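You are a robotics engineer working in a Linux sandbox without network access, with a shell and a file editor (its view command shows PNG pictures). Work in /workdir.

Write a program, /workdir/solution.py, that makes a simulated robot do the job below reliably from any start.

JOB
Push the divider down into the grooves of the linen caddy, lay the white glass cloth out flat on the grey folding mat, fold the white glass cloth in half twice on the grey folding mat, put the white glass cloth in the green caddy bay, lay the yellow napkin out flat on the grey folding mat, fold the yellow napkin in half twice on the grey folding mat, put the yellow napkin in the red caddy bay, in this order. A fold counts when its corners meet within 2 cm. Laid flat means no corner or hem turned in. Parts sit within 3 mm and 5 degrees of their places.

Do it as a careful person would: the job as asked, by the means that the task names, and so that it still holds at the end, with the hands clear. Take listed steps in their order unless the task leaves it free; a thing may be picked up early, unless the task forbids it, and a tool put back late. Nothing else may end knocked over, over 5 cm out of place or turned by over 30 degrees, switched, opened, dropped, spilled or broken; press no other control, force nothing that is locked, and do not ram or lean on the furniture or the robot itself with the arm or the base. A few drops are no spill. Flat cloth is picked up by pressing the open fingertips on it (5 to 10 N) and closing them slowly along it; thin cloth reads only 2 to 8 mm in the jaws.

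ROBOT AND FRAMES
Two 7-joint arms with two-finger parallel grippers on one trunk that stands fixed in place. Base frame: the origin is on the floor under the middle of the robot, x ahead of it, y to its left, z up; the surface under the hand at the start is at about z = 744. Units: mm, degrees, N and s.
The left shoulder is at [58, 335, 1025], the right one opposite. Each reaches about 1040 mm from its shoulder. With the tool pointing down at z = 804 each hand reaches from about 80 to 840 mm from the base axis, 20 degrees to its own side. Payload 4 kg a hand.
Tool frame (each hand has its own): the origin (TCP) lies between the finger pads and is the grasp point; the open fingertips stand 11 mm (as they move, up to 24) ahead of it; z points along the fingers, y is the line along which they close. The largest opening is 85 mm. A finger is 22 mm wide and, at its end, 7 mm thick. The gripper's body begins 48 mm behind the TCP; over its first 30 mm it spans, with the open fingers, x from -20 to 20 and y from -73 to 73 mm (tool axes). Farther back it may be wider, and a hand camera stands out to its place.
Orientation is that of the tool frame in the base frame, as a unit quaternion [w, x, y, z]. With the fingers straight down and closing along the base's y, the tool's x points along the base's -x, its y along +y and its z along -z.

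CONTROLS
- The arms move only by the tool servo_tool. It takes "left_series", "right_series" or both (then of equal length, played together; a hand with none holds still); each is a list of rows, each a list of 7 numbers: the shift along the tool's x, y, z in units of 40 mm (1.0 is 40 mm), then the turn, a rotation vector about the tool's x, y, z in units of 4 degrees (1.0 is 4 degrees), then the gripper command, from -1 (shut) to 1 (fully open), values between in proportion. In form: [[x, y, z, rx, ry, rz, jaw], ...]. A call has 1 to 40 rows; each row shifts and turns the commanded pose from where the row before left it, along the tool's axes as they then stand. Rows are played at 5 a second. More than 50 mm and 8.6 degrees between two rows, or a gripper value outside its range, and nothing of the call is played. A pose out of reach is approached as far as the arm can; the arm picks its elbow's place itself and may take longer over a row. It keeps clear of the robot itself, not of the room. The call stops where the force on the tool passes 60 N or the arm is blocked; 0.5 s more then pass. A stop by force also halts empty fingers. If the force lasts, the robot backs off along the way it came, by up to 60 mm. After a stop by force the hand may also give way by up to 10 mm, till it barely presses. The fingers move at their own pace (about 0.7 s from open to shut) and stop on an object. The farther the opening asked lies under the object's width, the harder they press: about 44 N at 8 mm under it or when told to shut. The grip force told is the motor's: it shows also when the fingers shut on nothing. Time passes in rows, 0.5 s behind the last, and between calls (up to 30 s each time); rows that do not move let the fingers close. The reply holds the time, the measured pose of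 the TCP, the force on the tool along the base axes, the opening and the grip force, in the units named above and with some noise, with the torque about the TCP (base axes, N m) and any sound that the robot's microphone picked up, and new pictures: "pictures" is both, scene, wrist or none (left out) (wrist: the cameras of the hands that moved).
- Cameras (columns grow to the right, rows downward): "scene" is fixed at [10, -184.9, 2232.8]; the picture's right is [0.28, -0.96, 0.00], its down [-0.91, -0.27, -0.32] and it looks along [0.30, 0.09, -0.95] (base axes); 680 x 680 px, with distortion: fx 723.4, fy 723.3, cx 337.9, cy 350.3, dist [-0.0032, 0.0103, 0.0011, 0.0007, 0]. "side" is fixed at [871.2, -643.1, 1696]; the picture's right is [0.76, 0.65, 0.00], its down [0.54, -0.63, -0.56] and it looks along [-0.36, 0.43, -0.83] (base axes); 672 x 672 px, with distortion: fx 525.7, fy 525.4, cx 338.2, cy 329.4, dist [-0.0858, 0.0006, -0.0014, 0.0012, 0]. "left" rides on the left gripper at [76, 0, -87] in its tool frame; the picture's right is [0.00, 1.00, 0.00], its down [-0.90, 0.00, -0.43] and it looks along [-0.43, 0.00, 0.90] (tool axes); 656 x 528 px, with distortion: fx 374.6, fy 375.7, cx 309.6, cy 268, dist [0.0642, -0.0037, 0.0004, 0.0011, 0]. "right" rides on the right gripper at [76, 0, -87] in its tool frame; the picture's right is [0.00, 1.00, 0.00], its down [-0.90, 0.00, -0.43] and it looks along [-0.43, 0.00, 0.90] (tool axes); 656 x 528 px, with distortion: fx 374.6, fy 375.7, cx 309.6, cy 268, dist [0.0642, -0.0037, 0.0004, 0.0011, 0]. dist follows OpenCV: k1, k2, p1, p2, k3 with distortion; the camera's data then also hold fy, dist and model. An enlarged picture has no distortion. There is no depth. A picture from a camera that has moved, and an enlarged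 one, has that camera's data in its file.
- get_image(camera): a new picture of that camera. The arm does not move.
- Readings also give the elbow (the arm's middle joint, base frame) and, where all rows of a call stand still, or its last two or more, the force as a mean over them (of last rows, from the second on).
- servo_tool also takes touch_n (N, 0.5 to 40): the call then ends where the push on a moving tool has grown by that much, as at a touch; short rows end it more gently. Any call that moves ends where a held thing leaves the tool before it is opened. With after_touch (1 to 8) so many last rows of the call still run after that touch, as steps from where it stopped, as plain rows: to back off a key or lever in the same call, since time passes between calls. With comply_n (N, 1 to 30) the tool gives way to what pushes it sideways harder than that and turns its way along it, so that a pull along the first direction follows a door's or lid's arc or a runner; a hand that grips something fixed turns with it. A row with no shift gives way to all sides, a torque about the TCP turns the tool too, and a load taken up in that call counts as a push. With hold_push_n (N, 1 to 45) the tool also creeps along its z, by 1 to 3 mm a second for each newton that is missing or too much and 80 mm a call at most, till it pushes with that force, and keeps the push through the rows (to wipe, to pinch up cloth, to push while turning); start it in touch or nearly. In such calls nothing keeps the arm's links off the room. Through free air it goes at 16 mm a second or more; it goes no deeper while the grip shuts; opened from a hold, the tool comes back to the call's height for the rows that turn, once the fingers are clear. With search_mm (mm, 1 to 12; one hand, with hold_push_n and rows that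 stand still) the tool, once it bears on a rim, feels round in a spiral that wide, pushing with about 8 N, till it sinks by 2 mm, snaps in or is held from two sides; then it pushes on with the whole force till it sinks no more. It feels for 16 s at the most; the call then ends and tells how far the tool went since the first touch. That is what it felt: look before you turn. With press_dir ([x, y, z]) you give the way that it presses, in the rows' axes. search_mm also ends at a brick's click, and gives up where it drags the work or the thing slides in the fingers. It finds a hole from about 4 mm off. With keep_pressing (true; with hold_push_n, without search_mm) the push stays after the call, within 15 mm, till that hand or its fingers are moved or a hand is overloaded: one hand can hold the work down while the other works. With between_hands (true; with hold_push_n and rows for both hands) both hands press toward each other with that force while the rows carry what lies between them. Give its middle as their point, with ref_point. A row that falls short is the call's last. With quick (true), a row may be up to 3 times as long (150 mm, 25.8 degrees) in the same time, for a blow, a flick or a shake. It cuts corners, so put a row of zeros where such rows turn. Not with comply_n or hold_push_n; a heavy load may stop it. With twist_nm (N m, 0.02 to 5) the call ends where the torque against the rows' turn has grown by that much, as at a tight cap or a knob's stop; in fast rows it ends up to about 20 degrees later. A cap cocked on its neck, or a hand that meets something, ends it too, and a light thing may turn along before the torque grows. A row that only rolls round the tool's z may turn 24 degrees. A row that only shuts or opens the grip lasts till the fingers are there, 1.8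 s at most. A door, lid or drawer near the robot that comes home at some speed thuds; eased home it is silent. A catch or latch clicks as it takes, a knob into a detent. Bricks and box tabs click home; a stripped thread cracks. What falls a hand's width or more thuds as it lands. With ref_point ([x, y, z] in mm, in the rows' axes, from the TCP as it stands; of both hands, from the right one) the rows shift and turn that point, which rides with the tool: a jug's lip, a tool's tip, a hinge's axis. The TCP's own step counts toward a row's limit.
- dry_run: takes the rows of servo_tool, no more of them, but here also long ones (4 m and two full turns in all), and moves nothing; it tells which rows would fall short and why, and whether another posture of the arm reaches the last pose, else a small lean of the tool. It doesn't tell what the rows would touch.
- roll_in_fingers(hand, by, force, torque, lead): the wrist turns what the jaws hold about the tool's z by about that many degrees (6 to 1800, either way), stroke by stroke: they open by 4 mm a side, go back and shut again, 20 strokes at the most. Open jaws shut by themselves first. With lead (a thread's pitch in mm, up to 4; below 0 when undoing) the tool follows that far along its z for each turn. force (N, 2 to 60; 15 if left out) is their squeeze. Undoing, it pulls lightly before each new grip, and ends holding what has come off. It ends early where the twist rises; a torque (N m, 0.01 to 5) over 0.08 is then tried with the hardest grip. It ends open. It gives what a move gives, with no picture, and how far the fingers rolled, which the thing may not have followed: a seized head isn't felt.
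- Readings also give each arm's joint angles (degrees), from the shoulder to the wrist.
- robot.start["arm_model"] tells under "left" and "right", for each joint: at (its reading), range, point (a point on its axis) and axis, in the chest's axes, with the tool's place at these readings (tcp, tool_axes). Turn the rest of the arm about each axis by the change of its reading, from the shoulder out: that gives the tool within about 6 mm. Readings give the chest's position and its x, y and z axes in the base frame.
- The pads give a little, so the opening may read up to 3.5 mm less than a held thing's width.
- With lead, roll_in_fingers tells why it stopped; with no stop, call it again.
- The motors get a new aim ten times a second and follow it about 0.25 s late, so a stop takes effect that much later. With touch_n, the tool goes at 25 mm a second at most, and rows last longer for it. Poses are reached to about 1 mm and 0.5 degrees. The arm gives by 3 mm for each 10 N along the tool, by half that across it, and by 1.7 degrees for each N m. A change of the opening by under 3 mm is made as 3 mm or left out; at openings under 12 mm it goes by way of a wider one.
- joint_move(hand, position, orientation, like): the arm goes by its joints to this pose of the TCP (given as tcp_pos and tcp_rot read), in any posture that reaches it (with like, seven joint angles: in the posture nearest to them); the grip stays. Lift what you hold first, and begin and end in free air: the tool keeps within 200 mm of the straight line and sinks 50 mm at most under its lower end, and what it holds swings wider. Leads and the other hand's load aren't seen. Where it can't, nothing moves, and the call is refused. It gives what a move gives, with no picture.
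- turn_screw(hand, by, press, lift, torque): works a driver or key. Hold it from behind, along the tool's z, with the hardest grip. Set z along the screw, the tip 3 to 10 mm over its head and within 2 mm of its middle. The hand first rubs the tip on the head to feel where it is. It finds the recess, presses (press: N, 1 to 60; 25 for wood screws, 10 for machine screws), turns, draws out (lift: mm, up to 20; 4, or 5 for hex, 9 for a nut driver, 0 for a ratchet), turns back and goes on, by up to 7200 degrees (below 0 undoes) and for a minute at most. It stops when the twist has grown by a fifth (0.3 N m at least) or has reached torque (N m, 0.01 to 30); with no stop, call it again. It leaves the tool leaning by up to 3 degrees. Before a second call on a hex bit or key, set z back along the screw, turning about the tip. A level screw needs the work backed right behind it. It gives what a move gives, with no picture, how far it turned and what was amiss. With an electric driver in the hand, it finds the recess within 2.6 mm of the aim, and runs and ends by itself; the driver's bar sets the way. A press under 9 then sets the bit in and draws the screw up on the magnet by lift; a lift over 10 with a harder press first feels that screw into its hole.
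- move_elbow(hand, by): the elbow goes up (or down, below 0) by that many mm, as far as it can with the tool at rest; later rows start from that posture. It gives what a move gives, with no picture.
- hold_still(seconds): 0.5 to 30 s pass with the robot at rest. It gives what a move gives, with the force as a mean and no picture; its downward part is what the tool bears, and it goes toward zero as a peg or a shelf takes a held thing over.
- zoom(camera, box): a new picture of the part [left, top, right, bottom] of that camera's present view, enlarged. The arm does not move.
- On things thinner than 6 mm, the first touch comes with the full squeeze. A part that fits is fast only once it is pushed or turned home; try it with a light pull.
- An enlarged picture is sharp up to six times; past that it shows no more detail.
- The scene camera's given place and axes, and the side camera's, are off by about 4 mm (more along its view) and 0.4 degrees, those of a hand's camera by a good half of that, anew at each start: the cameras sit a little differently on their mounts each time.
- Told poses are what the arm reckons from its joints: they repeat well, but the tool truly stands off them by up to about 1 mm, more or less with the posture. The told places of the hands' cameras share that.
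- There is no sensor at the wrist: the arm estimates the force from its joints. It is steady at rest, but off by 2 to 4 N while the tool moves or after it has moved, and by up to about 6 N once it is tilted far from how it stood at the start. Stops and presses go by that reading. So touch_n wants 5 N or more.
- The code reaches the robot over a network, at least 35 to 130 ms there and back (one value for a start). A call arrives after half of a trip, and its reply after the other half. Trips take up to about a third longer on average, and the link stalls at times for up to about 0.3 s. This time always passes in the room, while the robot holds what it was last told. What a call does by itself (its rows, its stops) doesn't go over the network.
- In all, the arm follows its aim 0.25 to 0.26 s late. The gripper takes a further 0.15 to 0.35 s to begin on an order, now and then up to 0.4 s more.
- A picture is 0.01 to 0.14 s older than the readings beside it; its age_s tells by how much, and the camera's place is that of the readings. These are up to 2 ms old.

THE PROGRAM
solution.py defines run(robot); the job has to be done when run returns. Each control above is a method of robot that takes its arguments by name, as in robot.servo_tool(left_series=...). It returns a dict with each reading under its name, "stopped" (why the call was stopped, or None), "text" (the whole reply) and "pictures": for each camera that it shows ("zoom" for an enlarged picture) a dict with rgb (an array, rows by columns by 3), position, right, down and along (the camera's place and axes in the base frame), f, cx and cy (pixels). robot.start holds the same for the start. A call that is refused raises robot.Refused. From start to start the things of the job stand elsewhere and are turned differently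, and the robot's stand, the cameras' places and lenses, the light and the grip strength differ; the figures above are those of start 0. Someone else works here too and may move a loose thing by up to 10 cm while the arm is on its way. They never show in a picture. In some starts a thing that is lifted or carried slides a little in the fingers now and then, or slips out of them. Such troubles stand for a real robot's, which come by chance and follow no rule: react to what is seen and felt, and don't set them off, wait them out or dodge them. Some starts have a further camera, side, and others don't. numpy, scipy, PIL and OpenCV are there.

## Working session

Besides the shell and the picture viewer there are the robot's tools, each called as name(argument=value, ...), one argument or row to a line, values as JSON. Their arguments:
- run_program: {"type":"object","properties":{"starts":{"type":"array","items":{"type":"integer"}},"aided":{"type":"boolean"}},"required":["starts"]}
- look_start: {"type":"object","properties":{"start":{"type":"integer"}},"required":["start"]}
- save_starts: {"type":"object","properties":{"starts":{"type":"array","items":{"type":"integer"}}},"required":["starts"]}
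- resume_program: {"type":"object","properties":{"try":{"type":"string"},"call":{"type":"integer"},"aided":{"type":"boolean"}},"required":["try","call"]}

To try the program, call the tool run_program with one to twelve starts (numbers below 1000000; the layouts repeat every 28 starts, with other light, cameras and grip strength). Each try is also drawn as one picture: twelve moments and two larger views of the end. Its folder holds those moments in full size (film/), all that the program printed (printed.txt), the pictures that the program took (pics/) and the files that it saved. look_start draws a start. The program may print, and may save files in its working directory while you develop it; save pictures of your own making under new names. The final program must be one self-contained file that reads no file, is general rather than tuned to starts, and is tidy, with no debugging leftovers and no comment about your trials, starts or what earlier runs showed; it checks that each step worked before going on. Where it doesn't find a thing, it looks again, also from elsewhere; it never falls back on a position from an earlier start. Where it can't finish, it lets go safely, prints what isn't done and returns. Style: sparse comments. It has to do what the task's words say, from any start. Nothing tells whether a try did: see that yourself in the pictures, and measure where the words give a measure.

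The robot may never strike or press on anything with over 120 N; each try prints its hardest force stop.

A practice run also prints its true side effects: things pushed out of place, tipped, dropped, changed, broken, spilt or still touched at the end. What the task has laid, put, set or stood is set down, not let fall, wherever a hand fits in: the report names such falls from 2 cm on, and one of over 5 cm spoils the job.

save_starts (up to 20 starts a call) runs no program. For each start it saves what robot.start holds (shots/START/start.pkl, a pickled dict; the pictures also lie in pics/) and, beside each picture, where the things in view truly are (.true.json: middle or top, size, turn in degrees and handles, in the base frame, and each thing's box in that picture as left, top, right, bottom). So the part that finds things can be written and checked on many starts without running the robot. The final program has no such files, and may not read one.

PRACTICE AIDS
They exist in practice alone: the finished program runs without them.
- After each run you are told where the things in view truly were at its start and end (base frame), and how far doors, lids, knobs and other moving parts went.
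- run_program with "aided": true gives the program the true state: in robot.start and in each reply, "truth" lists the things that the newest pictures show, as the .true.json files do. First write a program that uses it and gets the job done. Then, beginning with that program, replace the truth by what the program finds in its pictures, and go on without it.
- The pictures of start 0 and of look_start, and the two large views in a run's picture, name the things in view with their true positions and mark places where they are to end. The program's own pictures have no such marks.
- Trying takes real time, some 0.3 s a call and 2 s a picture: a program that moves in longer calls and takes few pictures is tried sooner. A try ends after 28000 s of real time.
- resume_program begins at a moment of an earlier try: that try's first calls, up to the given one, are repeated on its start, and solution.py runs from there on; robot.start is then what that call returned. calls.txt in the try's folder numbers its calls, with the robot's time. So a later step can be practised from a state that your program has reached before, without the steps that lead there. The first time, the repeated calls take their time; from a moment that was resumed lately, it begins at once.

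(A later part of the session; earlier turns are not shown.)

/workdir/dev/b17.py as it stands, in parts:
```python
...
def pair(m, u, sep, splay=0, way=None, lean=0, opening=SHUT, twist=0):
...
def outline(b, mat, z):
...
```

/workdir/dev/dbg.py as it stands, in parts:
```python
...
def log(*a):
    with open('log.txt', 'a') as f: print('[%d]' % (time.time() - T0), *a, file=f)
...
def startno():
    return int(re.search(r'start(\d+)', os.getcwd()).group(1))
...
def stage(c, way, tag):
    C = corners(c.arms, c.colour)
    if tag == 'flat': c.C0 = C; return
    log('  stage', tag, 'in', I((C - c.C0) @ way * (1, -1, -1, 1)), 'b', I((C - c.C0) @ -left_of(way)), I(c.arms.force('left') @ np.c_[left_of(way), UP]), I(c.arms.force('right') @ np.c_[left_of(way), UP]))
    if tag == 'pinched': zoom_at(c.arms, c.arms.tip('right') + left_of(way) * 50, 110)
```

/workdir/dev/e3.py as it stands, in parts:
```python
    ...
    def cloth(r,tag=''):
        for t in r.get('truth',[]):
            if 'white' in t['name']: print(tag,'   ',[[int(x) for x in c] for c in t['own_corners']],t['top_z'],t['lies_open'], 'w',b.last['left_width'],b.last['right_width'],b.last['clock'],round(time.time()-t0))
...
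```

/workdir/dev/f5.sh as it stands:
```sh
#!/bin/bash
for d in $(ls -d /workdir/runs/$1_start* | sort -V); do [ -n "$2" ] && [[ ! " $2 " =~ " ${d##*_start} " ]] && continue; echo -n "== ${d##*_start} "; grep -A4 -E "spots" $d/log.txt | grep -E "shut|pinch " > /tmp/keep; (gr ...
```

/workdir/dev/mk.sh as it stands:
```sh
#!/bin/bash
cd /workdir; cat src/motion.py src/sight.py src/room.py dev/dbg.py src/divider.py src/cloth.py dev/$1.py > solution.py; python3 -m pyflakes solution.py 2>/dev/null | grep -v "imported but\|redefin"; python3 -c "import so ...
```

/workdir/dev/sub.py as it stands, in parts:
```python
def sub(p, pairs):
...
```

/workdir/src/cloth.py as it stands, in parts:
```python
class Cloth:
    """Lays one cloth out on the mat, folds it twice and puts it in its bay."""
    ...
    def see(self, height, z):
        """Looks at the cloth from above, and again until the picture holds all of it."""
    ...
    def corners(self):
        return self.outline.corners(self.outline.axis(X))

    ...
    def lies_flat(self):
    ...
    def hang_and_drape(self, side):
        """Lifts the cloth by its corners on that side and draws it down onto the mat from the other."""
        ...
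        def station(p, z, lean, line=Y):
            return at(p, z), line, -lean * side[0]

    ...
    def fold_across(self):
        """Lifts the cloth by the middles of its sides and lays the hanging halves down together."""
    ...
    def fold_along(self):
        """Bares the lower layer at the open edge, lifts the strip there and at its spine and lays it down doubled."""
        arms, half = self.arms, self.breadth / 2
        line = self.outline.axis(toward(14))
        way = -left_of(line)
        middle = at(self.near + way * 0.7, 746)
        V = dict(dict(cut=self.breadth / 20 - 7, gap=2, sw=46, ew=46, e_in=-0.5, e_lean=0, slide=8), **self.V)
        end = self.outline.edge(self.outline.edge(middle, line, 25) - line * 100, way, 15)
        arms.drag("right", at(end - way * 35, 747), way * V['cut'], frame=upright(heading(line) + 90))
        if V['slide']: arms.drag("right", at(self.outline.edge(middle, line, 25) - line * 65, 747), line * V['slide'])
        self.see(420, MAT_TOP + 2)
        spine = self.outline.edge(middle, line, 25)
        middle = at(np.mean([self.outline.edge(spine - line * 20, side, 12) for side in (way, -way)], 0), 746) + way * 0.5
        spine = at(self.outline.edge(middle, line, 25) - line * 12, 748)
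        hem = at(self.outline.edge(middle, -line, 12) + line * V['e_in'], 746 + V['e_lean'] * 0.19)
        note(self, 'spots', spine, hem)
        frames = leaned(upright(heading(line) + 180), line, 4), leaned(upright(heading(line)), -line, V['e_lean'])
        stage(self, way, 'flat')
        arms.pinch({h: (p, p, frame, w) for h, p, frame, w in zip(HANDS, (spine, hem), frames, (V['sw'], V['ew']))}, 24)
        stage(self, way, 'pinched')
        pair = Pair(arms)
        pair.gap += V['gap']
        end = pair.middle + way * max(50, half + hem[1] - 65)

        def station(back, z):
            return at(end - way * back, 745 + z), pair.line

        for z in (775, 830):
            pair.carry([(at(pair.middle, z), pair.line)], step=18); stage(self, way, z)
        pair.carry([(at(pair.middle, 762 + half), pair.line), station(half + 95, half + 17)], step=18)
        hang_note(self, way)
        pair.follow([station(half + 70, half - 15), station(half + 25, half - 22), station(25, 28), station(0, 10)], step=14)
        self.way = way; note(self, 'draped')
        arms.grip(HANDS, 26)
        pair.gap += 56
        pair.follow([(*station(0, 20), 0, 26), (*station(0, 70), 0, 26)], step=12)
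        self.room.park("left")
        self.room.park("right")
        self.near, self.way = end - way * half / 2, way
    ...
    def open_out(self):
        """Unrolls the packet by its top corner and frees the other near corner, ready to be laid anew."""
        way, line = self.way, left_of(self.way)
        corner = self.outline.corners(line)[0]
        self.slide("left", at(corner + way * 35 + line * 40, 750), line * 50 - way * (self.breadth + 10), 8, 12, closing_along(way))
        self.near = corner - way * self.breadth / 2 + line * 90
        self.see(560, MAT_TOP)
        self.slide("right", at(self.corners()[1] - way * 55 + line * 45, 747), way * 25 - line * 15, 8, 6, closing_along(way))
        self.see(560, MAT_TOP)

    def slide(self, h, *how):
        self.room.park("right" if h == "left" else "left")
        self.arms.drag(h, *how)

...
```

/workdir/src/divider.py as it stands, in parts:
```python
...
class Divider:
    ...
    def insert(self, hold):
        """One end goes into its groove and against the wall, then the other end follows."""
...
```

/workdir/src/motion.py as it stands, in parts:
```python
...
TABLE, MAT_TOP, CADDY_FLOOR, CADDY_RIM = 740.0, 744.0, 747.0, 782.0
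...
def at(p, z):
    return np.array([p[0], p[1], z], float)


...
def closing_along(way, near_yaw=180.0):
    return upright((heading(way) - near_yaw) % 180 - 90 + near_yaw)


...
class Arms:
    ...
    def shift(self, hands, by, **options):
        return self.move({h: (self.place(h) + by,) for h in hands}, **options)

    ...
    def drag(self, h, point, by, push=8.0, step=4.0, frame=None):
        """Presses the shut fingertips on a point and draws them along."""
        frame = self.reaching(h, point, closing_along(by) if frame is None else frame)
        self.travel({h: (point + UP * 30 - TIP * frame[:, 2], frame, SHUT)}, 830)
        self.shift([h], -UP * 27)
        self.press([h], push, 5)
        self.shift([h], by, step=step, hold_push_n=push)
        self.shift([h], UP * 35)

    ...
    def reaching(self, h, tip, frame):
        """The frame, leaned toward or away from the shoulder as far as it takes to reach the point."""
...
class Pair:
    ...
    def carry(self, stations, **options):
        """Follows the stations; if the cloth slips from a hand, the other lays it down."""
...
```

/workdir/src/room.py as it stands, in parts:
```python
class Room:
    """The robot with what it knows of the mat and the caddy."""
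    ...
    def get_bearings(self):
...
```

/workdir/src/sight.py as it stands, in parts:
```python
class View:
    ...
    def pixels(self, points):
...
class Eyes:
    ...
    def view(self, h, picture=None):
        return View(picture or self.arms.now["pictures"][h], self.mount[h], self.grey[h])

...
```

View /workdir/pics/m.png

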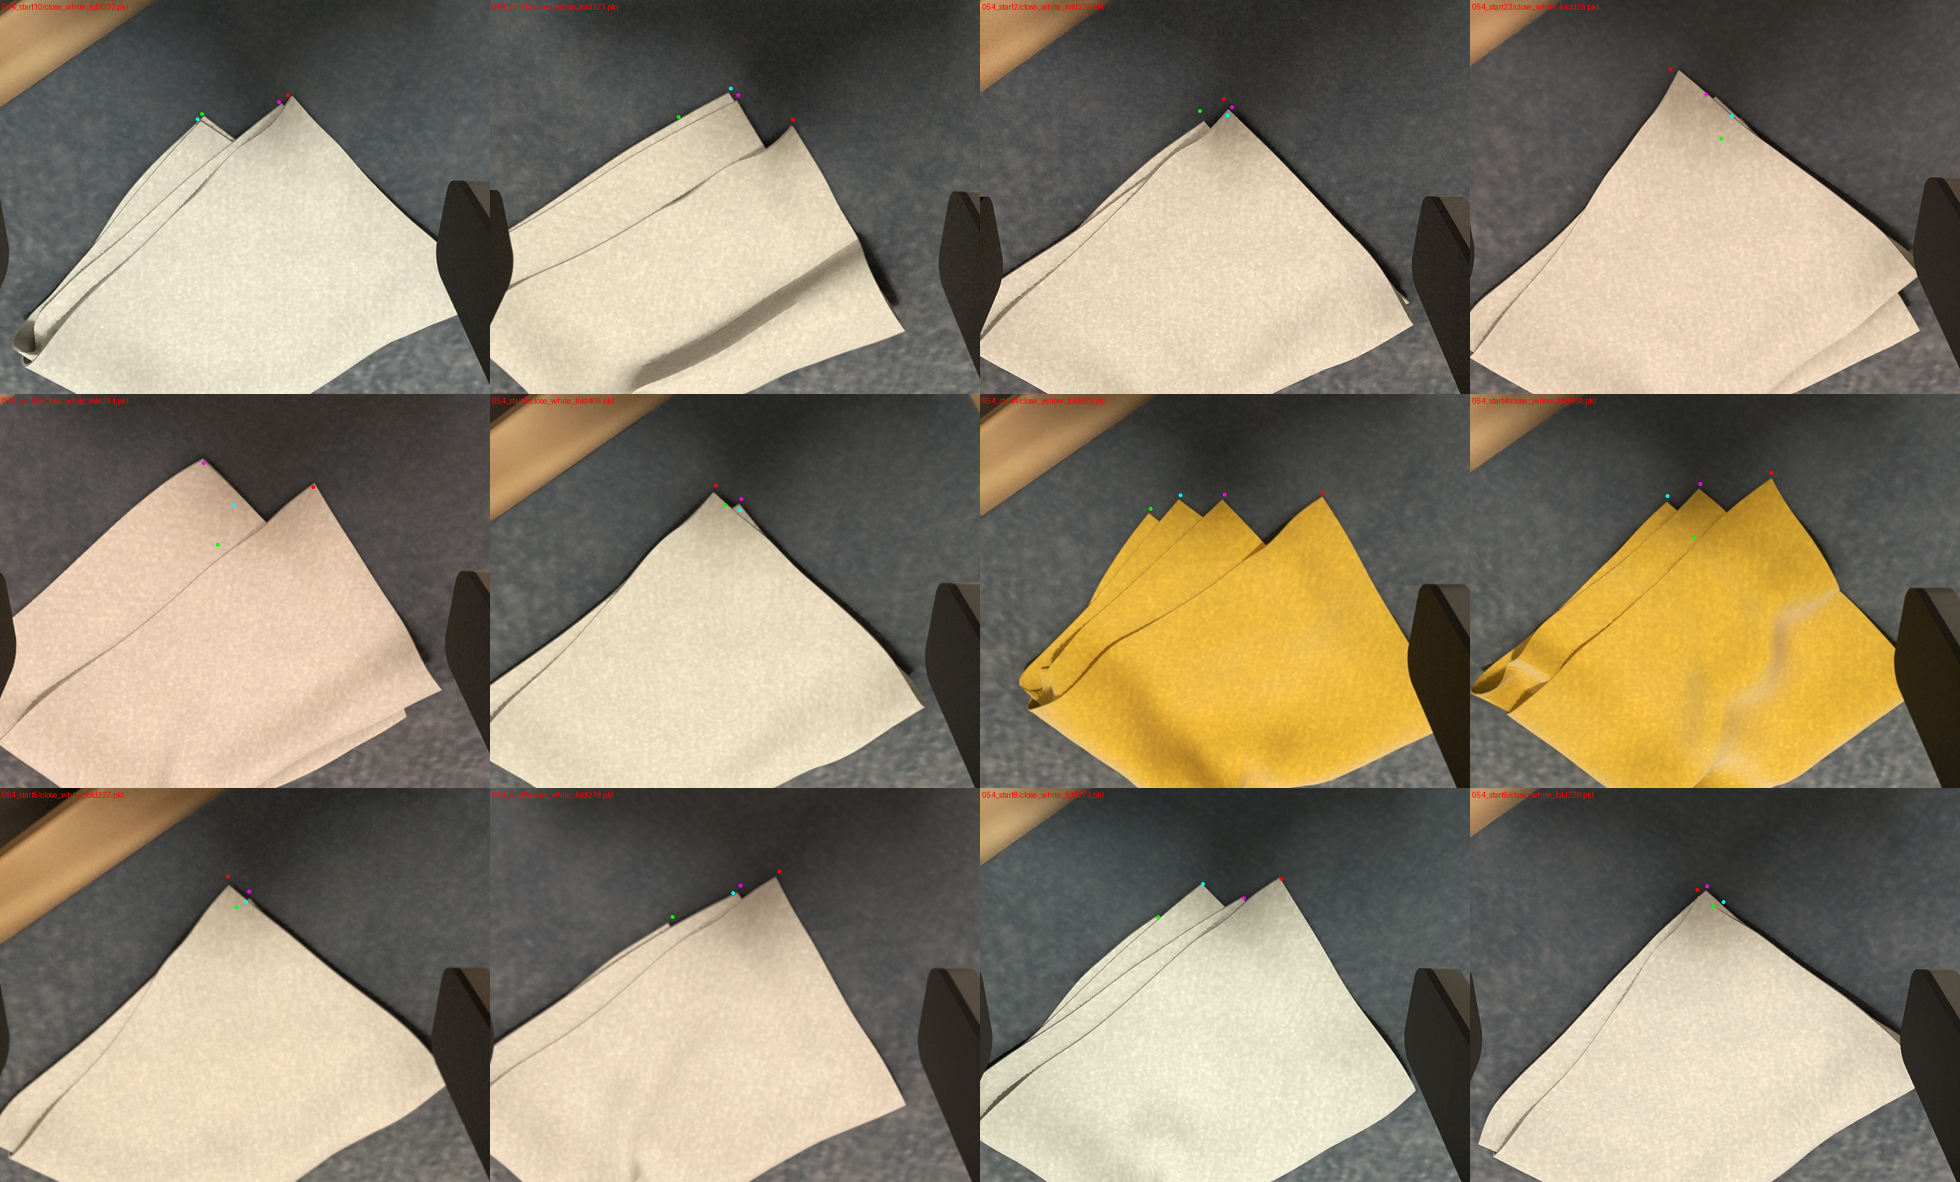

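```bash
cd /workdir && cat dev/sub.py && python3 - <<'E'
import sys; sys.path.insert(0,'dev')
from sub import sub
sub('src/motion.py', [
('''        """Presses the shut fingertips on a point and draws them along."""
        frame = self.reaching(h, point, closing_along(by) if frame is None else frame)''',
'''        """Presses the shut fingertips on a point and draws them along one leg or several."""
        frame = self.reaching(h, point, closing_along(by) if frame is None else frame)'''),
('''        self.shift([h], by, step=step, hold_push_n=push)
''','''        for leg in np.reshape(by, (-1, 3)):
            self.shift([h], leg, step=step, hold_push_n=push)
''')])
sub('src/cloth.py', [
("dict(cut=self.breadth / 20 - 7, gap=2, sw=46, ew=46, e_in=-0.5, e_lean=0, slide=8)", "dict(cut=self.breadth / 20 - 7, gap=1, late=0, sw=46, ew=46, e_in=-0.5, e_lean=0, slide=8, left=0)"),
("line, 25) - line * 65, 747), line * V['slide'])", "line, 25) - line * 65 - way * V['left'], 747), line * V['slide'])"),
('''        for z in (775, 830):
            pair.carry([(at(pair.middle, z), pair.line)], step=18); stage(self, way, z)
        pair.carry([(at(pair.middle, 762 + half), pair.line), station(half + 95, half + 17)], step=18)
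''','''        pair.carry([(at(pair.middle, 775), pair.line)], step=18)
        pair.carry([(at(pair.middle, 762 + half), pair.line)], step=18)
        pair.gap += V['late']
        pair.carry([(at(pair.middle, 762 + half), pair.line), station(half + 95, half + 17)], step=18)
'''),
("        stage(self, way, 'flat')\n",""),("        stage(self, way, 'pinched')\n",""),
('''        self.slide("left", at(corner + way * 35 + line * 40, 750), line * 50 - way * (self.breadth + 10), 8, 12, closing_along(way))''',
'''        legs = -line * 36, line * 86 - way * (self.breadth + 10)
        self.slide("left", at(corner + way * 35 + line * 35, 750), legs, 8, 12, closing_along(way))'''),
('''at(self.corners()[1] - way * 55 + line * 45, 747), way * 25 - line * 15, 8, 6, closing_along(way))''',
'''at(self.corners()[1] - way * 35 + line * 30, 747), way * 8 - line * 48, 8, 6, closing_along(way))'''),
])
E
cat > dev/e50.py <<'E'

def shots(c, tag):
    import pickle
    b = c.arms; v = c.eyes.view('right'); px = v.pixels(c.near); r = 150
    zr = b.robot.zoom(camera='right', box=[int(max(0, px[0] - r)), int(max(0, px[1] - r * .8)), int(min(655, px[0] + r)), int(min(527, px[1] + r * .8))])
    pickle.dump(dict(C=corners(b, c.colour), way=c.way, colour=c.colour, near=c.near, picture=dict(v.picture), zoom=dict(zr['pictures']['zoom']), mount=c.eyes.mount['right'], grey=v.grey), open('close_%s_%s%d.pkl' % (c.colour, tag, b.now['clock']), 'wb'))

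VS = [dict(slide=16, e_in=3), dict(gap=0, late=6), dict(slide=14, left=45, e_in=1)]
def run(robot):
    room = Room(robot); room.get_bearings(); n = startno() // 28
    c = Cloth(room, 'white', 280, 360, 'green'); c.V = VS[n % 3]; log('VARIANT', c.V)
    try:
        c.see(560, TABLE + 2); c.fold_across(); c.fold_along(); shots(c, 'fold')
        log('REDO'); c.open_out()
        for side in (-X, X):
            c.hang_and_drape(side); c.see(480, MAT_TOP + 1)
            if c.lies_flat(): break
            if c.outline.area < 0.8 * 280 * 360: return
        else: return
        c.fold_across(); c.fold_along(); shots(c, 'fold')
    except (Trouble, Slip, robot.Refused) as t: log('TROUBLE', repr(t))
E
dev/mk.sh e50
```

```text
def sub(p, pairs):
    s=open(p).read()
    for a,b in pairs:
        if isinstance(a,tuple):
            i=s.index(a[0]); j=s.index(a[1],i) if a[1] else len(s); s=s[:i]+b+s[j:]
        else:
            assert a in s,a; s=s.replace(a,b)
    open(p,'w').write(s)
```

run_program(
  starts=[11,39,67,95,123,151,179,207,235,263,291,319],
  aided=true,
)

```text
start 11: the program ran to its end; ended at 298 s after 108 calls; force stops 0; side effects: none; picture: runs/056_start11/film.png
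truly, at the start (base frame, mm): linen caddy middle [528.0, -486.0, 761.0], turned -80.0 degrees; divider middle [715.0, -19.0, 781.0], turned -75.0 degrees; white glass cloth middle [453.0, 321.0, 741.0], its own corners [[297.0, 499.0, 741.0], [320.0, 139.0, 741.0], [600.0, 148.0, 741.0], [576.0, 509.0, 741.0]], 100% lying open; grey folding mat top [485.0, -95.0, 744.0], turned -90.0 degrees; green caddy bay top [429.0, -503.0, 747.0], turned -80.0 degrees; yellow napkin middle [661.0, 326.0, 740.0], its own corners [[515.0, 493.0, 741.0], [495.0, 192.0, 741.0], [798.0, 166.0, 741.0], [817.0, 468.0, 742.0]], 100% lying open; red caddy bay top [626.0, -469.0, 747.0], turned -80.0 degrees; slotted rest middle [715.0, -19.0, 752.0], turned -75.0 degrees
truly, at the end (base frame, mm): linen caddy middle [528.0, -486.0, 761.0], turned -80.0 degrees; divider middle [715.0, -19.0, 781.0], turned -75.0 degrees; white glass cloth middle [500.0, -99.0, 746.0], its own corners [[364.0, 86.0, 745.0], [365.0, -271.0, 745.0], [627.0, -237.0, 745.0], [628.0, 69.0, 745.0]], 96% lying open; grey folding mat top [485.0, -95.0, 744.0], turned -90.0 degrees; green caddy bay top [429.0, -503.0, 747.0], turned -80.0 degrees; yellow napkin middle [661.0, 326.0, 740.0], its own corners [[515.0, 493.0, 741.0], [495.0, 192.0, 741.0], [798.0, 166.0, 741.0], [817.0, 468.0, 742.0]], 100% lying open; red caddy bay top [626.0, -469.0, 747.0], turned -80.0 degrees

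start 39: the program ran to its end; ended at 68 s after 22 calls; force stops 0; side effects: none; picture: runs/056_start39/film.png
truly, at the start (base frame, mm): linen caddy middle [528.0, -486.0, 761.0], turned -80.0 degrees; divider middle [715.0, -19.0, 781.0], turned -75.0 degrees; white glass cloth middle [453.0, 321.0, 741.0], its own corners [[297.0, 499.0, 741.0], [320.0, 139.0, 741.0], [600.0, 148.0, 741.0], [576.0, 509.0, 741.0]], 100% lying open; grey folding mat top [485.0, -95.0, 744.0], turned -90.0 degrees; green caddy bay top [429.0, -503.0, 747.0], turned -80.0 degrees; yellow napkin middle [661.0, 326.0, 740.0], its own corners [[515.0, 493.0, 741.0], [495.0, 192.0, 741.0], [798.0, 166.0, 741.0], [817.0, 468.0, 742.0]], 100% lying open; red caddy bay top [626.0, -469.0, 747.0], turned -80.0 degrees; slotted rest middle [715.0, -19.0, 752.0], turned -75.0 degrees
truly, at the end (base frame, mm): linen caddy middle [528.0, -486.0, 761.0], turned -80.0 degrees; divider middle [715.0, -19.0, 781.0], turned -75.0 degrees; white glass cloth middle [452.0, 317.0, 743.0], its own corners [[306.0, 492.0, 741.0], [346.0, 133.0, 741.0], [576.0, 142.0, 741.0], [564.0, 503.0, 741.0]], 92% lying open; grey folding mat top [485.0, -95.0, 744.0], turned -90.0 degrees; green caddy bay top [429.0, -503.0, 747.0], turned -80.0 degrees; yellow napkin middle [661.0, 326.0, 740.0], its own corners [[515.0, 493.0, 741.0], [495.0, 192.0, 741.0], [798.0, 166.0, 741.0], [817.0, 468.0, 742.0]], 100% lying open; red caddy bay top [626.0, -469.0, 747.0], turned -80.0 degrees; slotted rest middle [715.0, -19.0, 752.0], turned -75.0 degrees

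start 67: the program ran to its end; ended at 145 s after 53 calls; force stops 0; side effects: none; picture: runs/056_start67/film.png
truly, at the start (base frame, mm): linen caddy middle [528.0, -486.0, 761.0], turned -80.0 degrees; divider middle [715.0, -19.0, 781.0], turned -75.0 degrees; white glass cloth middle [453.0, 321.0, 741.0], its own corners [[297.0, 499.0, 741.0], [320.0, 139.0, 741.0], [600.0, 148.0, 741.0], [576.0, 509.0, 741.0]], 100% lying open; grey folding mat top [485.0, -95.0, 744.0], turned -90.0 degrees; green caddy bay top [429.0, -503.0, 747.0], turned -80.0 degrees; yellow napkin middle [661.0, 326.0, 740.0], its own corners [[515.0, 493.0, 741.0], [495.0, 192.0, 741.0], [798.0, 166.0, 741.0], [817.0, 468.0, 742.0]], 100% lying open; red caddy bay top [626.0, -469.0, 747.0], turned -80.0 degrees; slotted rest middle [715.0, -19.0, 752.0], turned -75.0 degrees
truly, at the end (base frame, mm): linen caddy middle [528.0, -486.0, 761.0], turned -80.0 degrees; divider middle [715.0, -19.0, 781.0], turned -75.0 degrees; white glass cloth middle [471.0, -92.0, 750.0], its own corners [[378.0, 59.0, 746.0], [442.0, -252.0, 747.0], [446.0, -263.0, 745.0], [385.0, 53.0, 745.0]], 46% lying open; grey folding mat top [485.0, -95.0, 744.0], turned -90.0 degrees; green caddy bay top [429.0, -503.0, 747.0], turned -80.0 degrees; yellow napkin middle [661.0, 326.0, 740.0], its own corners [[515.0, 493.0, 741.0], [495.0, 192.0, 741.0], [798.0, 166.0, 741.0], [817.0, 468.0, 742.0]], 100% lying open; red caddy bay top [626.0, -469.0, 747.0], turned -80.0 degrees; slotted rest middle [715.0, -19.0, 752.0], turned -75.0 degrees; leaflet middle [864.0, -378.0, 873.0], turned -91.0 degrees

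start 95: the program ran to its end; ended at 385 s after 150 calls; force stops 0; side effects: none; picture: runs/056_start95/film.png
truly, at the start (base frame, mm): linen caddy middle [528.0, -486.0, 761.0], turned -80.0 degrees; divider middle [715.0, -19.0, 781.0], turned -75.0 degrees; white glass cloth middle [453.0, 321.0, 741.0], its own corners [[297.0, 499.0, 741.0], [320.0, 139.0, 741.0], [600.0, 148.0, 741.0], [576.0, 509.0, 741.0]], 100% lying open; grey folding mat top [485.0, -95.0, 744.0], turned -90.0 degrees; green caddy bay top [429.0, -503.0, 747.0], turned -80.0 degrees; yellow napkin middle [661.0, 326.0, 740.0], its own corners [[515.0, 493.0, 741.0], [495.0, 192.0, 741.0], [798.0, 166.0, 741.0], [817.0, 468.0, 742.0]], 100% lying open; red caddy bay top [626.0, -469.0, 747.0], turned -80.0 degrees; slotted rest middle [715.0, -19.0, 752.0], turned -75.0 degrees
truly, at the end (base frame, mm): linen caddy middle [528.0, -486.0, 761.0], turned -80.0 degrees; divider middle [715.0, -19.0, 781.0], turned -75.0 degrees; white glass cloth middle [465.0, -78.0, 750.0], its own corners [[394.0, 2.0, 748.0], [401.0, 2.0, 745.0], [389.0, 3.0, 746.0], [404.0, 1.0, 749.0]], 26% lying open; grey folding mat top [485.0, -95.0, 744.0], turned -90.0 degrees; green caddy bay top [429.0, -503.0, 747.0], turned -80.0 degrees; yellow napkin middle [661.0, 326.0, 740.0], its own corners [[515.0, 493.0, 741.0], [495.0, 192.0, 741.0], [798.0, 166.0, 741.0], [817.0, 468.0, 742.0]], 100% lying open; red caddy bay top [626.0, -469.0, 747.0], turned -80.0 degrees; slotted rest middle [715.0, -19.0, 752.0], turned -75.0 degrees

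start 123: the program ran to its end; ended at 346 s after 136 calls; force stops 0; side effects: none; picture: runs/056_start123/film.png
truly, at the start (base frame, mm): linen caddy middle [528.0, -486.0, 761.0], turned -80.0 degrees; divider middle [715.0, -19.0, 781.0], turned -75.0 degrees; white glass cloth middle [453.0, 321.0, 741.0], its own corners [[297.0, 499.0, 741.0], [320.0, 139.0, 741.0], [600.0, 148.0, 741.0], [576.0, 509.0, 741.0]], 100% lying open; grey folding mat top [485.0, -95.0, 744.0], turned -90.0 degrees; green caddy bay top [429.0, -503.0, 747.0], turned -80.0 degrees; yellow napkin middle [661.0, 326.0, 740.0], its own corners [[515.0, 493.0, 741.0], [495.0, 192.0, 741.0], [798.0, 166.0, 741.0], [817.0, 468.0, 742.0]], 100% lying open; red caddy bay top [626.0, -469.0, 747.0], turned -80.0 degrees; leaflet middle [864.0, -378.0, 873.0], turned -91.0 degrees; slotted rest middle [715.0, -19.0, 752.0], turned -75.0 degrees
truly, at the end (base frame, mm): linen caddy middle [528.0, -486.0, 761.0], turned -80.0 degrees; divider middle [715.0, -19.0, 781.0], turned -75.0 degrees; white glass cloth middle [452.0, -72.0, 749.0], its own corners [[357.0, -4.0, 745.0], [374.0, -5.0, 745.0], [381.0, -1.0, 746.0], [375.0, 2.0, 748.0]], 28% lying open; grey folding mat top [485.0, -95.0, 744.0], turned -90.0 degrees; green caddy bay top [429.0, -503.0, 747.0], turned -80.0 degrees; yellow napkin middle [661.0, 326.0, 740.0], its own corners [[515.0, 493.0, 741.0], [495.0, 192.0, 741.0], [798.0, 166.0, 741.0], [817.0, 468.0, 742.0]], 100% lying open; red caddy bay top [626.0, -469.0, 747.0], turned -80.0 degrees; slotted rest middle [715.0, -19.0, 752.0], turned -75.0 degrees

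start 151: the program ran to its end; ended at 292 s after 108 calls; force stops 0; side effects: none; picture: runs/056_start151/film.png
truly, at the start (base frame, mm): linen caddy middle [528.0, -486.0, 761.0], turned -80.0 degrees; divider middle [715.0, -19.0, 781.0], turned -75.0 degrees; white glass cloth middle [453.0, 321.0, 741.0], its own corners [[297.0, 499.0, 741.0], [320.0, 139.0, 741.0], [600.0, 148.0, 741.0], [576.0, 509.0, 741.0]], 100% lying open; grey folding mat top [485.0, -95.0, 744.0], turned -90.0 degrees; green caddy bay top [429.0, -503.0, 747.0], turned -80.0 degrees; yellow napkin middle [661.0, 326.0, 740.0], its own corners [[515.0, 493.0, 741.0], [495.0, 192.0, 741.0], [798.0, 166.0, 741.0], [817.0, 468.0, 742.0]], 100% lying open; red caddy bay top [626.0, -469.0, 747.0], turned -80.0 degrees; slotted rest middle [715.0, -19.0, 752.0], turned -75.0 degrees; leaflet middle [864.0, -378.0, 873.0], turned -91.0 degrees
truly, at the end (base frame, mm): linen caddy middle [528.0, -486.0, 761.0], turned -80.0 degrees; divider middle [715.0, -19.0, 781.0], turned -75.0 degrees; white glass cloth middle [500.0, -98.0, 746.0], its own corners [[360.0, 81.0, 748.0], [362.0, -268.0, 745.0], [632.0, -274.0, 746.0], [620.0, 48.0, 745.0]], 98% lying open; grey folding mat top [485.0, -95.0, 744.0], turned -90.0 degrees; green caddy bay top [429.0, -503.0, 747.0], turned -80.0 degrees; yellow napkin middle [661.0, 326.0, 740.0], its own corners [[515.0, 493.0, 741.0], [495.0, 192.0, 741.0], [798.0, 166.0, 741.0], [817.0, 468.0, 742.0]], 100% lying open; red caddy bay top [626.0, -469.0, 747.0], turned -80.0 degrees

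start 179: the program ran to its end; ended at 282 s after 106 calls; force stops 0; side effects: none; picture: runs/056_start179/film.png
truly, at the start (base frame, mm): linen caddy middle [528.0, -486.0, 761.0], turned -80.0 degrees; divider middle [715.0, -20.0, 781.0], turned -75.0 degrees; white glass cloth middle [453.0, 321.0, 741.0], its own corners [[297.0, 499.0, 741.0], [320.0, 139.0, 741.0], [600.0, 148.0, 741.0], [576.0, 508.0, 741.0]], 100% lying open; grey folding mat top [485.0, -95.0, 744.0], turned -90.0 degrees; green caddy bay top [429.0, -503.0, 747.0], turned -80.0 degrees; yellow napkin middle [661.0, 326.0, 740.0], its own corners [[515.0, 493.0, 741.0], [495.0, 191.0, 741.0], [798.0, 166.0, 741.0], [817.0, 467.0, 742.0]], 100% lying open; red caddy bay top [626.0, -469.0, 747.0], turned -80.0 degrees; slotted rest middle [715.0, -20.0, 752.0], turned -75.0 degrees; leaflet middle [864.0, -379.0, 873.0], turned -91.0 degrees
truly, at the end (base frame, mm): linen caddy middle [528.0, -486.0, 761.0], turned -80.0 degrees; divider middle [715.0, -20.0, 781.0], turned -75.0 degrees; white glass cloth middle [501.0, -105.0, 746.0], its own corners [[359.0, 78.0, 745.0], [371.0, -264.0, 745.0], [637.0, -276.0, 745.0], [631.0, 65.0, 745.0]], 97% lying open; grey folding mat top [485.0, -95.0, 744.0], turned -90.0 degrees; green caddy bay top [429.0, -503.0, 747.0], turned -80.0 degrees; yellow napkin middle [661.0, 326.0, 740.0], its own corners [[515.0, 493.0, 741.0], [495.0, 191.0, 741.0], [798.0, 166.0, 741.0], [817.0, 467.0, 742.0]], 100% lying open; red caddy bay top [626.0, -469.0, 747.0], turned -80.0 degrees

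start 207: the program ran to its end; ended at 391 s after 152 calls; force stops 0; side effects: none; picture: runs/056_start207/film.png
truly, at the start (base frame, mm): linen caddy middle [528.0, -486.0, 761.0], turned -80.0 degrees; divider middle [715.0, -19.0, 781.0], turned -75.0 degrees; white glass cloth middle [453.0, 321.0, 741.0], its own corners [[297.0, 499.0, 741.0], [320.0, 139.0, 741.0], [600.0, 148.0, 741.0], [576.0, 509.0, 741.0]], 100% lying open; grey folding mat top [485.0, -95.0, 744.0], turned -90.0 degrees; green caddy bay top [429.0, -503.0, 747.0], turned -80.0 degrees; yellow napkin middle [661.0, 326.0, 740.0], its own corners [[515.0, 493.0, 741.0], [495.0, 192.0, 741.0], [798.0, 166.0, 741.0], [817.0, 468.0, 742.0]], 100% lying open; red caddy bay top [626.0, -469.0, 747.0], turned -80.0 degrees; slotted rest middle [715.0, -19.0, 752.0], turned -75.0 degrees; leaflet middle [864.0, -378.0, 873.0], turned -91.0 degrees
truly, at the end (base frame, mm): linen caddy middle [528.0, -486.0, 761.0], turned -80.0 degrees; divider middle [715.0, -19.0, 781.0], turned -75.0 degrees; white glass cloth middle [456.0, -72.0, 749.0], its own corners [[373.0, 7.0, 745.0], [383.0, -6.0, 745.0], [381.0, -2.0, 746.0], [387.0, 5.0, 747.0]], 26% lying open; grey folding mat top [485.0, -95.0, 744.0], turned -90.0 degrees; green caddy bay top [429.0, -503.0, 747.0], turned -80.0 degrees; yellow napkin middle [660.0, 326.0, 740.0], its own corners [[515.0, 493.0, 741.0], [495.0, 192.0, 741.0], [798.0, 166.0, 741.0], [817.0, 468.0, 742.0]], 100% lying open; red caddy bay top [626.0, -469.0, 747.0], turned -80.0 degrees; slotted rest middle [715.0, -19.0, 752.0], turned -75.0 degrees

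start 235: the program ran to its end; ended at 255 s after 90 calls; force stops 0; side effects: none; picture: runs/056_start235/film.png
truly, at the start (base frame, mm): linen caddy middle [528.0, -486.0, 761.0], turned -80.0 degrees; divider middle [715.0, -19.0, 781.0], turned -75.0 degrees; white glass cloth middle [453.0, 321.0, 741.0], its own corners [[297.0, 499.0, 741.0], [320.0, 139.0, 741.0], [600.0, 148.0, 741.0], [576.0, 509.0, 741.0]], 100% lying open; grey folding mat top [485.0, -95.0, 744.0], turned -90.0 degrees; green caddy bay top [429.0, -503.0, 747.0], turned -80.0 degrees; yellow napkin middle [661.0, 326.0, 740.0], its own corners [[515.0, 493.0, 741.0], [495.0, 192.0, 741.0], [798.0, 166.0, 741.0], [817.0, 468.0, 742.0]], 100% lying open; red caddy bay top [626.0, -469.0, 747.0], turned -80.0 degrees; slotted rest middle [715.0, -19.0, 752.0], turned -75.0 degrees; leaflet middle [864.0, -378.0, 873.0], turned -91.0 degrees
truly, at the end (base frame, mm): linen caddy middle [528.0, -486.0, 761.0], turned -80.0 degrees; divider middle [715.0, -19.0, 781.0], turned -75.0 degrees; white glass cloth middle [415.0, -104.0, 749.0], its own corners [[334.0, 57.0, 745.0], [344.0, -274.0, 745.0], [381.0, -231.0, 745.0], [371.0, 44.0, 745.0]], 50% lying open; grey folding mat top [485.0, -95.0, 744.0], turned -90.0 degrees; green caddy bay top [429.0, -503.0, 747.0], turned -80.0 degrees; yellow napkin middle [660.0, 326.0, 740.0], its own corners [[515.0, 493.0, 741.0], [496.0, 195.0, 741.0], [797.0, 166.0, 741.0], [817.0, 468.0, 742.0]], 100% lying open; red caddy bay top [626.0, -469.0, 747.0], turned -80.0 degrees

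start 263: the program ran to its end; ended at 234 s after 86 calls; force stops 0; side effects: none; picture: runs/056_start263/film.png
truly, at the start (base frame, mm): linen caddy middle [528.0, -486.0, 761.0], turned -80.0 degrees; divider middle [715.0, -19.0, 781.0], turned -75.0 degrees; white glass cloth middle [453.0, 321.0, 741.0], its own corners [[297.0, 499.0, 741.0], [320.0, 139.0, 741.0], [600.0, 148.0, 741.0], [576.0, 509.0, 741.0]], 100% lying open; grey folding mat top [485.0, -95.0, 744.0], turned -90.0 degrees; green caddy bay top [429.0, -503.0, 747.0], turned -80.0 degrees; yellow napkin middle [661.0, 326.0, 740.0], its own corners [[515.0, 493.0, 741.0], [495.0, 192.0, 741.0], [798.0, 166.0, 741.0], [817.0, 468.0, 742.0]], 100% lying open; red caddy bay top [626.0, -469.0, 747.0], turned -80.0 degrees; slotted rest middle [715.0, -19.0, 752.0], turned -75.0 degrees
truly, at the end (base frame, mm): linen caddy middle [528.0, -486.0, 761.0], turned -80.0 degrees; divider middle [715.0, -19.0, 781.0], turned -75.0 degrees; white glass cloth middle [418.0, -87.0, 751.0], its own corners [[329.0, 74.0, 745.0], [350.0, -244.0, 754.0], [575.0, -162.0, 748.0], [327.0, 27.0, 745.0]], 57% lying open; grey folding mat top [485.0, -95.0, 744.0], turned -90.0 degrees; green caddy bay top [429.0, -503.0, 747.0], turned -80.0 degrees; yellow napkin middle [661.0, 327.0, 741.0], its own corners [[515.0, 493.0, 741.0], [498.0, 212.0, 741.0], [796.0, 166.0, 741.0], [817.0, 468.0, 742.0]], 100% lying open; red caddy bay top [626.0, -469.0, 747.0], turned -80.0 degrees

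start 291: the program ran to its end; ended at 346 s after 136 calls; force stops 0; side effects: none; picture: runs/056_start291/film.png
truly, at the start (base frame, mm): linen caddy middle [528.0, -486.0, 761.0], turned -80.0 degrees; divider middle [715.0, -19.0, 781.0], turned -75.0 degrees; white glass cloth middle [453.0, 321.0, 741.0], its own corners [[297.0, 499.0, 741.0], [320.0, 139.0, 741.0], [600.0, 148.0, 741.0], [576.0, 509.0, 741.0]], 100% lying open; grey folding mat top [485.0, -95.0, 744.0], turned -90.0 degrees; green caddy bay top [429.0, -503.0, 747.0], turned -80.0 degrees; yellow napkin middle [661.0, 326.0, 740.0], its own corners [[515.0, 493.0, 741.0], [495.0, 192.0, 741.0], [798.0, 166.0, 741.0], [817.0, 468.0, 742.0]], 100% lying open; red caddy bay top [626.0, -469.0, 747.0], turned -80.0 degrees; slotted rest middle [715.0, -19.0, 752.0], turned -75.0 degrees
truly, at the end (base frame, mm): linen caddy middle [528.0, -486.0, 761.0], turned -80.0 degrees; divider middle [715.0, -19.0, 781.0], turned -75.0 degrees; white glass cloth middle [454.0, -74.0, 749.0], its own corners [[373.0, -5.0, 749.0], [376.0, -4.0, 745.0], [377.0, -3.0, 747.0], [382.0, -1.0, 749.0]], 26% lying open; grey folding mat top [485.0, -95.0, 744.0], turned -90.0 degrees; green caddy bay top [429.0, -503.0, 747.0], turned -80.0 degrees; yellow napkin middle [661.0, 326.0, 740.0], its own corners [[515.0, 493.0, 741.0], [495.0, 192.0, 741.0], [798.0, 166.0, 741.0], [817.0, 468.0, 742.0]], 100% lying open; red caddy bay top [626.0, -469.0, 747.0], turned -80.0 degrees; slotted rest middle [715.0, -19.0, 752.0], turned -75.0 degrees

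start 319: the program ran to its end; ended at 275 s after 106 calls; force stops 0; side effects: none; picture: runs/056_start319/film.png
truly, at the start (base frame, mm): linen caddy middle [528.0, -486.0, 761.0], turned -80.0 degrees; divider middle [715.0, -19.0, 781.0], turned -75.0 degrees; white glass cloth middle [453.0, 321.0, 741.0], its own corners [[297.0, 499.0, 741.0], [320.0, 139.0, 741.0], [600.0, 148.0, 741.0], [576.0, 509.0, 741.0]], 100% lying open; grey folding mat top [485.0, -95.0, 744.0], turned -90.0 degrees; green caddy bay top [429.0, -503.0, 747.0], turned -80.0 degrees; yellow napkin middle [661.0, 326.0, 740.0], its own corners [[515.0, 493.0, 741.0], [495.0, 192.0, 741.0], [798.0, 166.0, 741.0], [817.0, 468.0, 742.0]], 100% lying open; red caddy bay top [626.0, -469.0, 747.0], turned -80.0 degrees; slotted rest middle [715.0, -19.0, 752.0], turned -75.0 degrees
truly, at the end (base frame, mm): linen caddy middle [528.0, -486.0, 761.0], turned -80.0 degrees; divider middle [715.0, -19.0, 781.0], turned -75.0 degrees; white glass cloth middle [501.0, -103.0, 746.0], its own corners [[361.0, 80.0, 748.0], [366.0, -275.0, 745.0], [631.0, -262.0, 760.0], [633.0, 67.0, 745.0]], 96% lying open; grey folding mat top [485.0, -95.0, 744.0], turned -90.0 degrees; green caddy bay top [429.0, -503.0, 747.0], turned -80.0 degrees; yellow napkin middle [661.0, 326.0, 740.0], its own corners [[515.0, 493.0, 741.0], [495.0, 191.0, 741.0], [798.0, 166.0, 741.0], [817.0, 468.0, 742.0]], 100% lying open; red caddy bay top [626.0, -469.0, 747.0], turned -80.0 degrees
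```

```bash
cd /workdir; dev/f5.sh 056 | grep -v "hang s"; grep -h -B3 -A3 TROUBLE runs/056_start39/log.txt | cut -c1-150
```

```text
== 11 VARIANT {slide 16 e_in 3}
spots gapL [9 1] gapR [1 14]  [[122 3] [-7 2]]
  pinch [(8.9 27.1) (1.9 26.2)]
see a [9 -14 4 1] b [-2 -6 13 -4] SPREAD 25
flat? [356 258 352 266] 0.931 [98 105 86 108]
flat? [359 270 326 266] 0.946 [102 104 95 107]
== 39 VARIANT {gap 0 late 6}
  !! 57.3  4 (left hand) the held thing left the tool
  !! 64.7  3 (left hand) the held thing left the tool
TROUBLE Slip()
== 67 VARIANT {slide 14 left 45 e_in 1}
spots gapL [9 -1] gapR [0 9]  [[122 2] [-10 1]]
  pinch [(0.0 25.4) (1.9 32.4)]
TROUBLE Slip()
== 95 VARIANT {slide 16 e_in 3}
spots gapL [9 1] gapR [2 13]  [[121 3] [-9 1]]
  pinch [(1.9 35.9) (1.9 35.5)]
see a [10 -10 -1 1] b [4 2 -6 0] SPREAD 20
flat? [323 267 359 277] 0.958 [89 104 99 106]
flat? [359 273 347 275] 0.99 [111 104 106 98]
spots gapL [8 -3] gapR [1 9]  [[118 2] [-12 1]]
  pinch [(7.2 20.4) (1.9 35.9)]
see a [1 -1 3 -3] b [3 -4 8 -7] SPREAD 15
== 123 VARIANT {gap 0 late 6}
spots gapL [11 2] gapR [0 7]  [[120 3] [-11 1]]
  pinch [(2.0 26.4) (2.0 26.4)]
see a [6 -7 -2 2] b [9 -2 -4 -3] SPREAD 17
flat? [357 276 348 276] 0.972 [96 99 93 99]
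spots gapL [13 2] gapR [-1 7]  [[116 2] [-15 1]]
  pinch [(3.2 26.0) (2.0 26.7)]
see a [2 -3 -1 3] b [15 -1 -9 -4] SPREAD 24
== 151 VARIANT {slide 14 left 45 e_in 1}
spots gapL [10 1] gapR [2 10]  [[121 2] [-11 1]]
  pinch [(3.2 21.6) (2.4 21.7)]
see a [4 -5 -1 2] b [15 -4 -10 -1] SPREAD 25
flat? [336 273 342 251] 0.913 [99 102 94 121]
flat? [353 272 339 269] 0.961 [107 104 102 121]
== 179 VARIANT {slide 16 e_in 3}
spots gapL [10 -2] gapR [-1 9]  [[123 5] [-7 3]]
  pinch [(2.8 39.5) (2.0 39.8)]
see a [4 -5 -1 2] b [14 -3 -10 -2] SPREAD 25
flat? [310 276 360 265] 0.948 [110 132 97 101]
flat? [345 273 345 274] 0.966 [97 126 99 99]
== 207 VARIANT {gap 0 late 6}
spots gapL [14 1] gapR [1 7]  [[122 3] [-10 1]]
  pinch [(1.9 26.9) (1.9 26.9)]
see a [6 -8 0 2] b [7 1 -1 -7] SPREAD 16
flat? [304 282 357 275] 0.951 [94 122 95 99]
flat? [355 271 352 275] 0.982 [93 105 104 108]
spots gapL [18 1] gapR [0 11]  [[118 4] [-15 -1]]
  !! 353.6  5 (left hand) the held thing left the tool
  pinch [(1.9 27.1) (1.9 26.6)]
see a [7 -7 -3 3] b [7 -1 1 -7] SPREAD 16
== 235 VARIANT {slide 14 left 45 e_in 1}
spots gapL [12 1] gapR [2 12]  [[120 2] [-11 2]]
  pinch [(4.6 13.0) (1.9 35.5)]
see a [6 -6 -1 1] b [12 -3 -7 -2] SPREAD 20
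flat? [333 133 367 138] 0.485 [119 105 111 116]
== 263 VARIANT {slide 16 e_in 3}
spots gapL [1 3] gapR [0 17]  [[121 7] [-13 5]]
  pinch [(2.3 43.6) (2.0 43.5)]
see a [13 -35 10 12] b [-5 -19 10 14] SPREAD 58
flat? [322 187 305 129] 0.554 [101 104 163 109]
== 291 VARIANT {gap 0 late 6}
spots gapL [16 1] gapR [0 7]  [[120 1] [-13 0]]
  pinch [(2.1 24.5) (2.3 24.6)]
see a [8 -8 -1 1] b [6 2 -2 -6] SPREAD 17
flat? [346 268 359 268] 0.966 [102 109 98 110]
spots gapL [22 5] gapR [0 6]  [[111 0] [-22 0]]
  pinch [(2.7 25.0) (2.1 24.7)]
see a [-1 0 0 1] b [4 1 0 -5] SPREAD 10
== 319 VARIANT {slide 14 left 45 e_in 1}
spots gapL [8 -1] gapR [2 8]  [[121 2] [-8 1]]
  pinch [(2.2 28.0) (2.2 28.4)]
see a [4 -8 1 2] b [10 0 -4 -6] SPREAD 16
flat? [322 268 354 273] 0.943 [76 106 104 101]
flat? [358 274 335 276] 0.95 [83 104 92 104]
[131]   shut [(0.0, 18.6), (2.3, 23.0)]
[131]   pinch [(0.0, 18.6), (2.3, 23.0)]
[137]   !! 64.7 stopped in row 3 (left hand): the held thing left the tool; the commanded pose is now the measured one []
[151] TROUBLE Slip()
```

```bash
cd /workdir && python3 dev/np.py 5 390 250 056:11:4,5,6,7 056:95:5,6,7 056:151:4,5,6,7 056:179:4,5,6,7 056:319:4,5,6,7 056:235:4,5,6 056:263:4,5,6
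```

```text
(no output)
```

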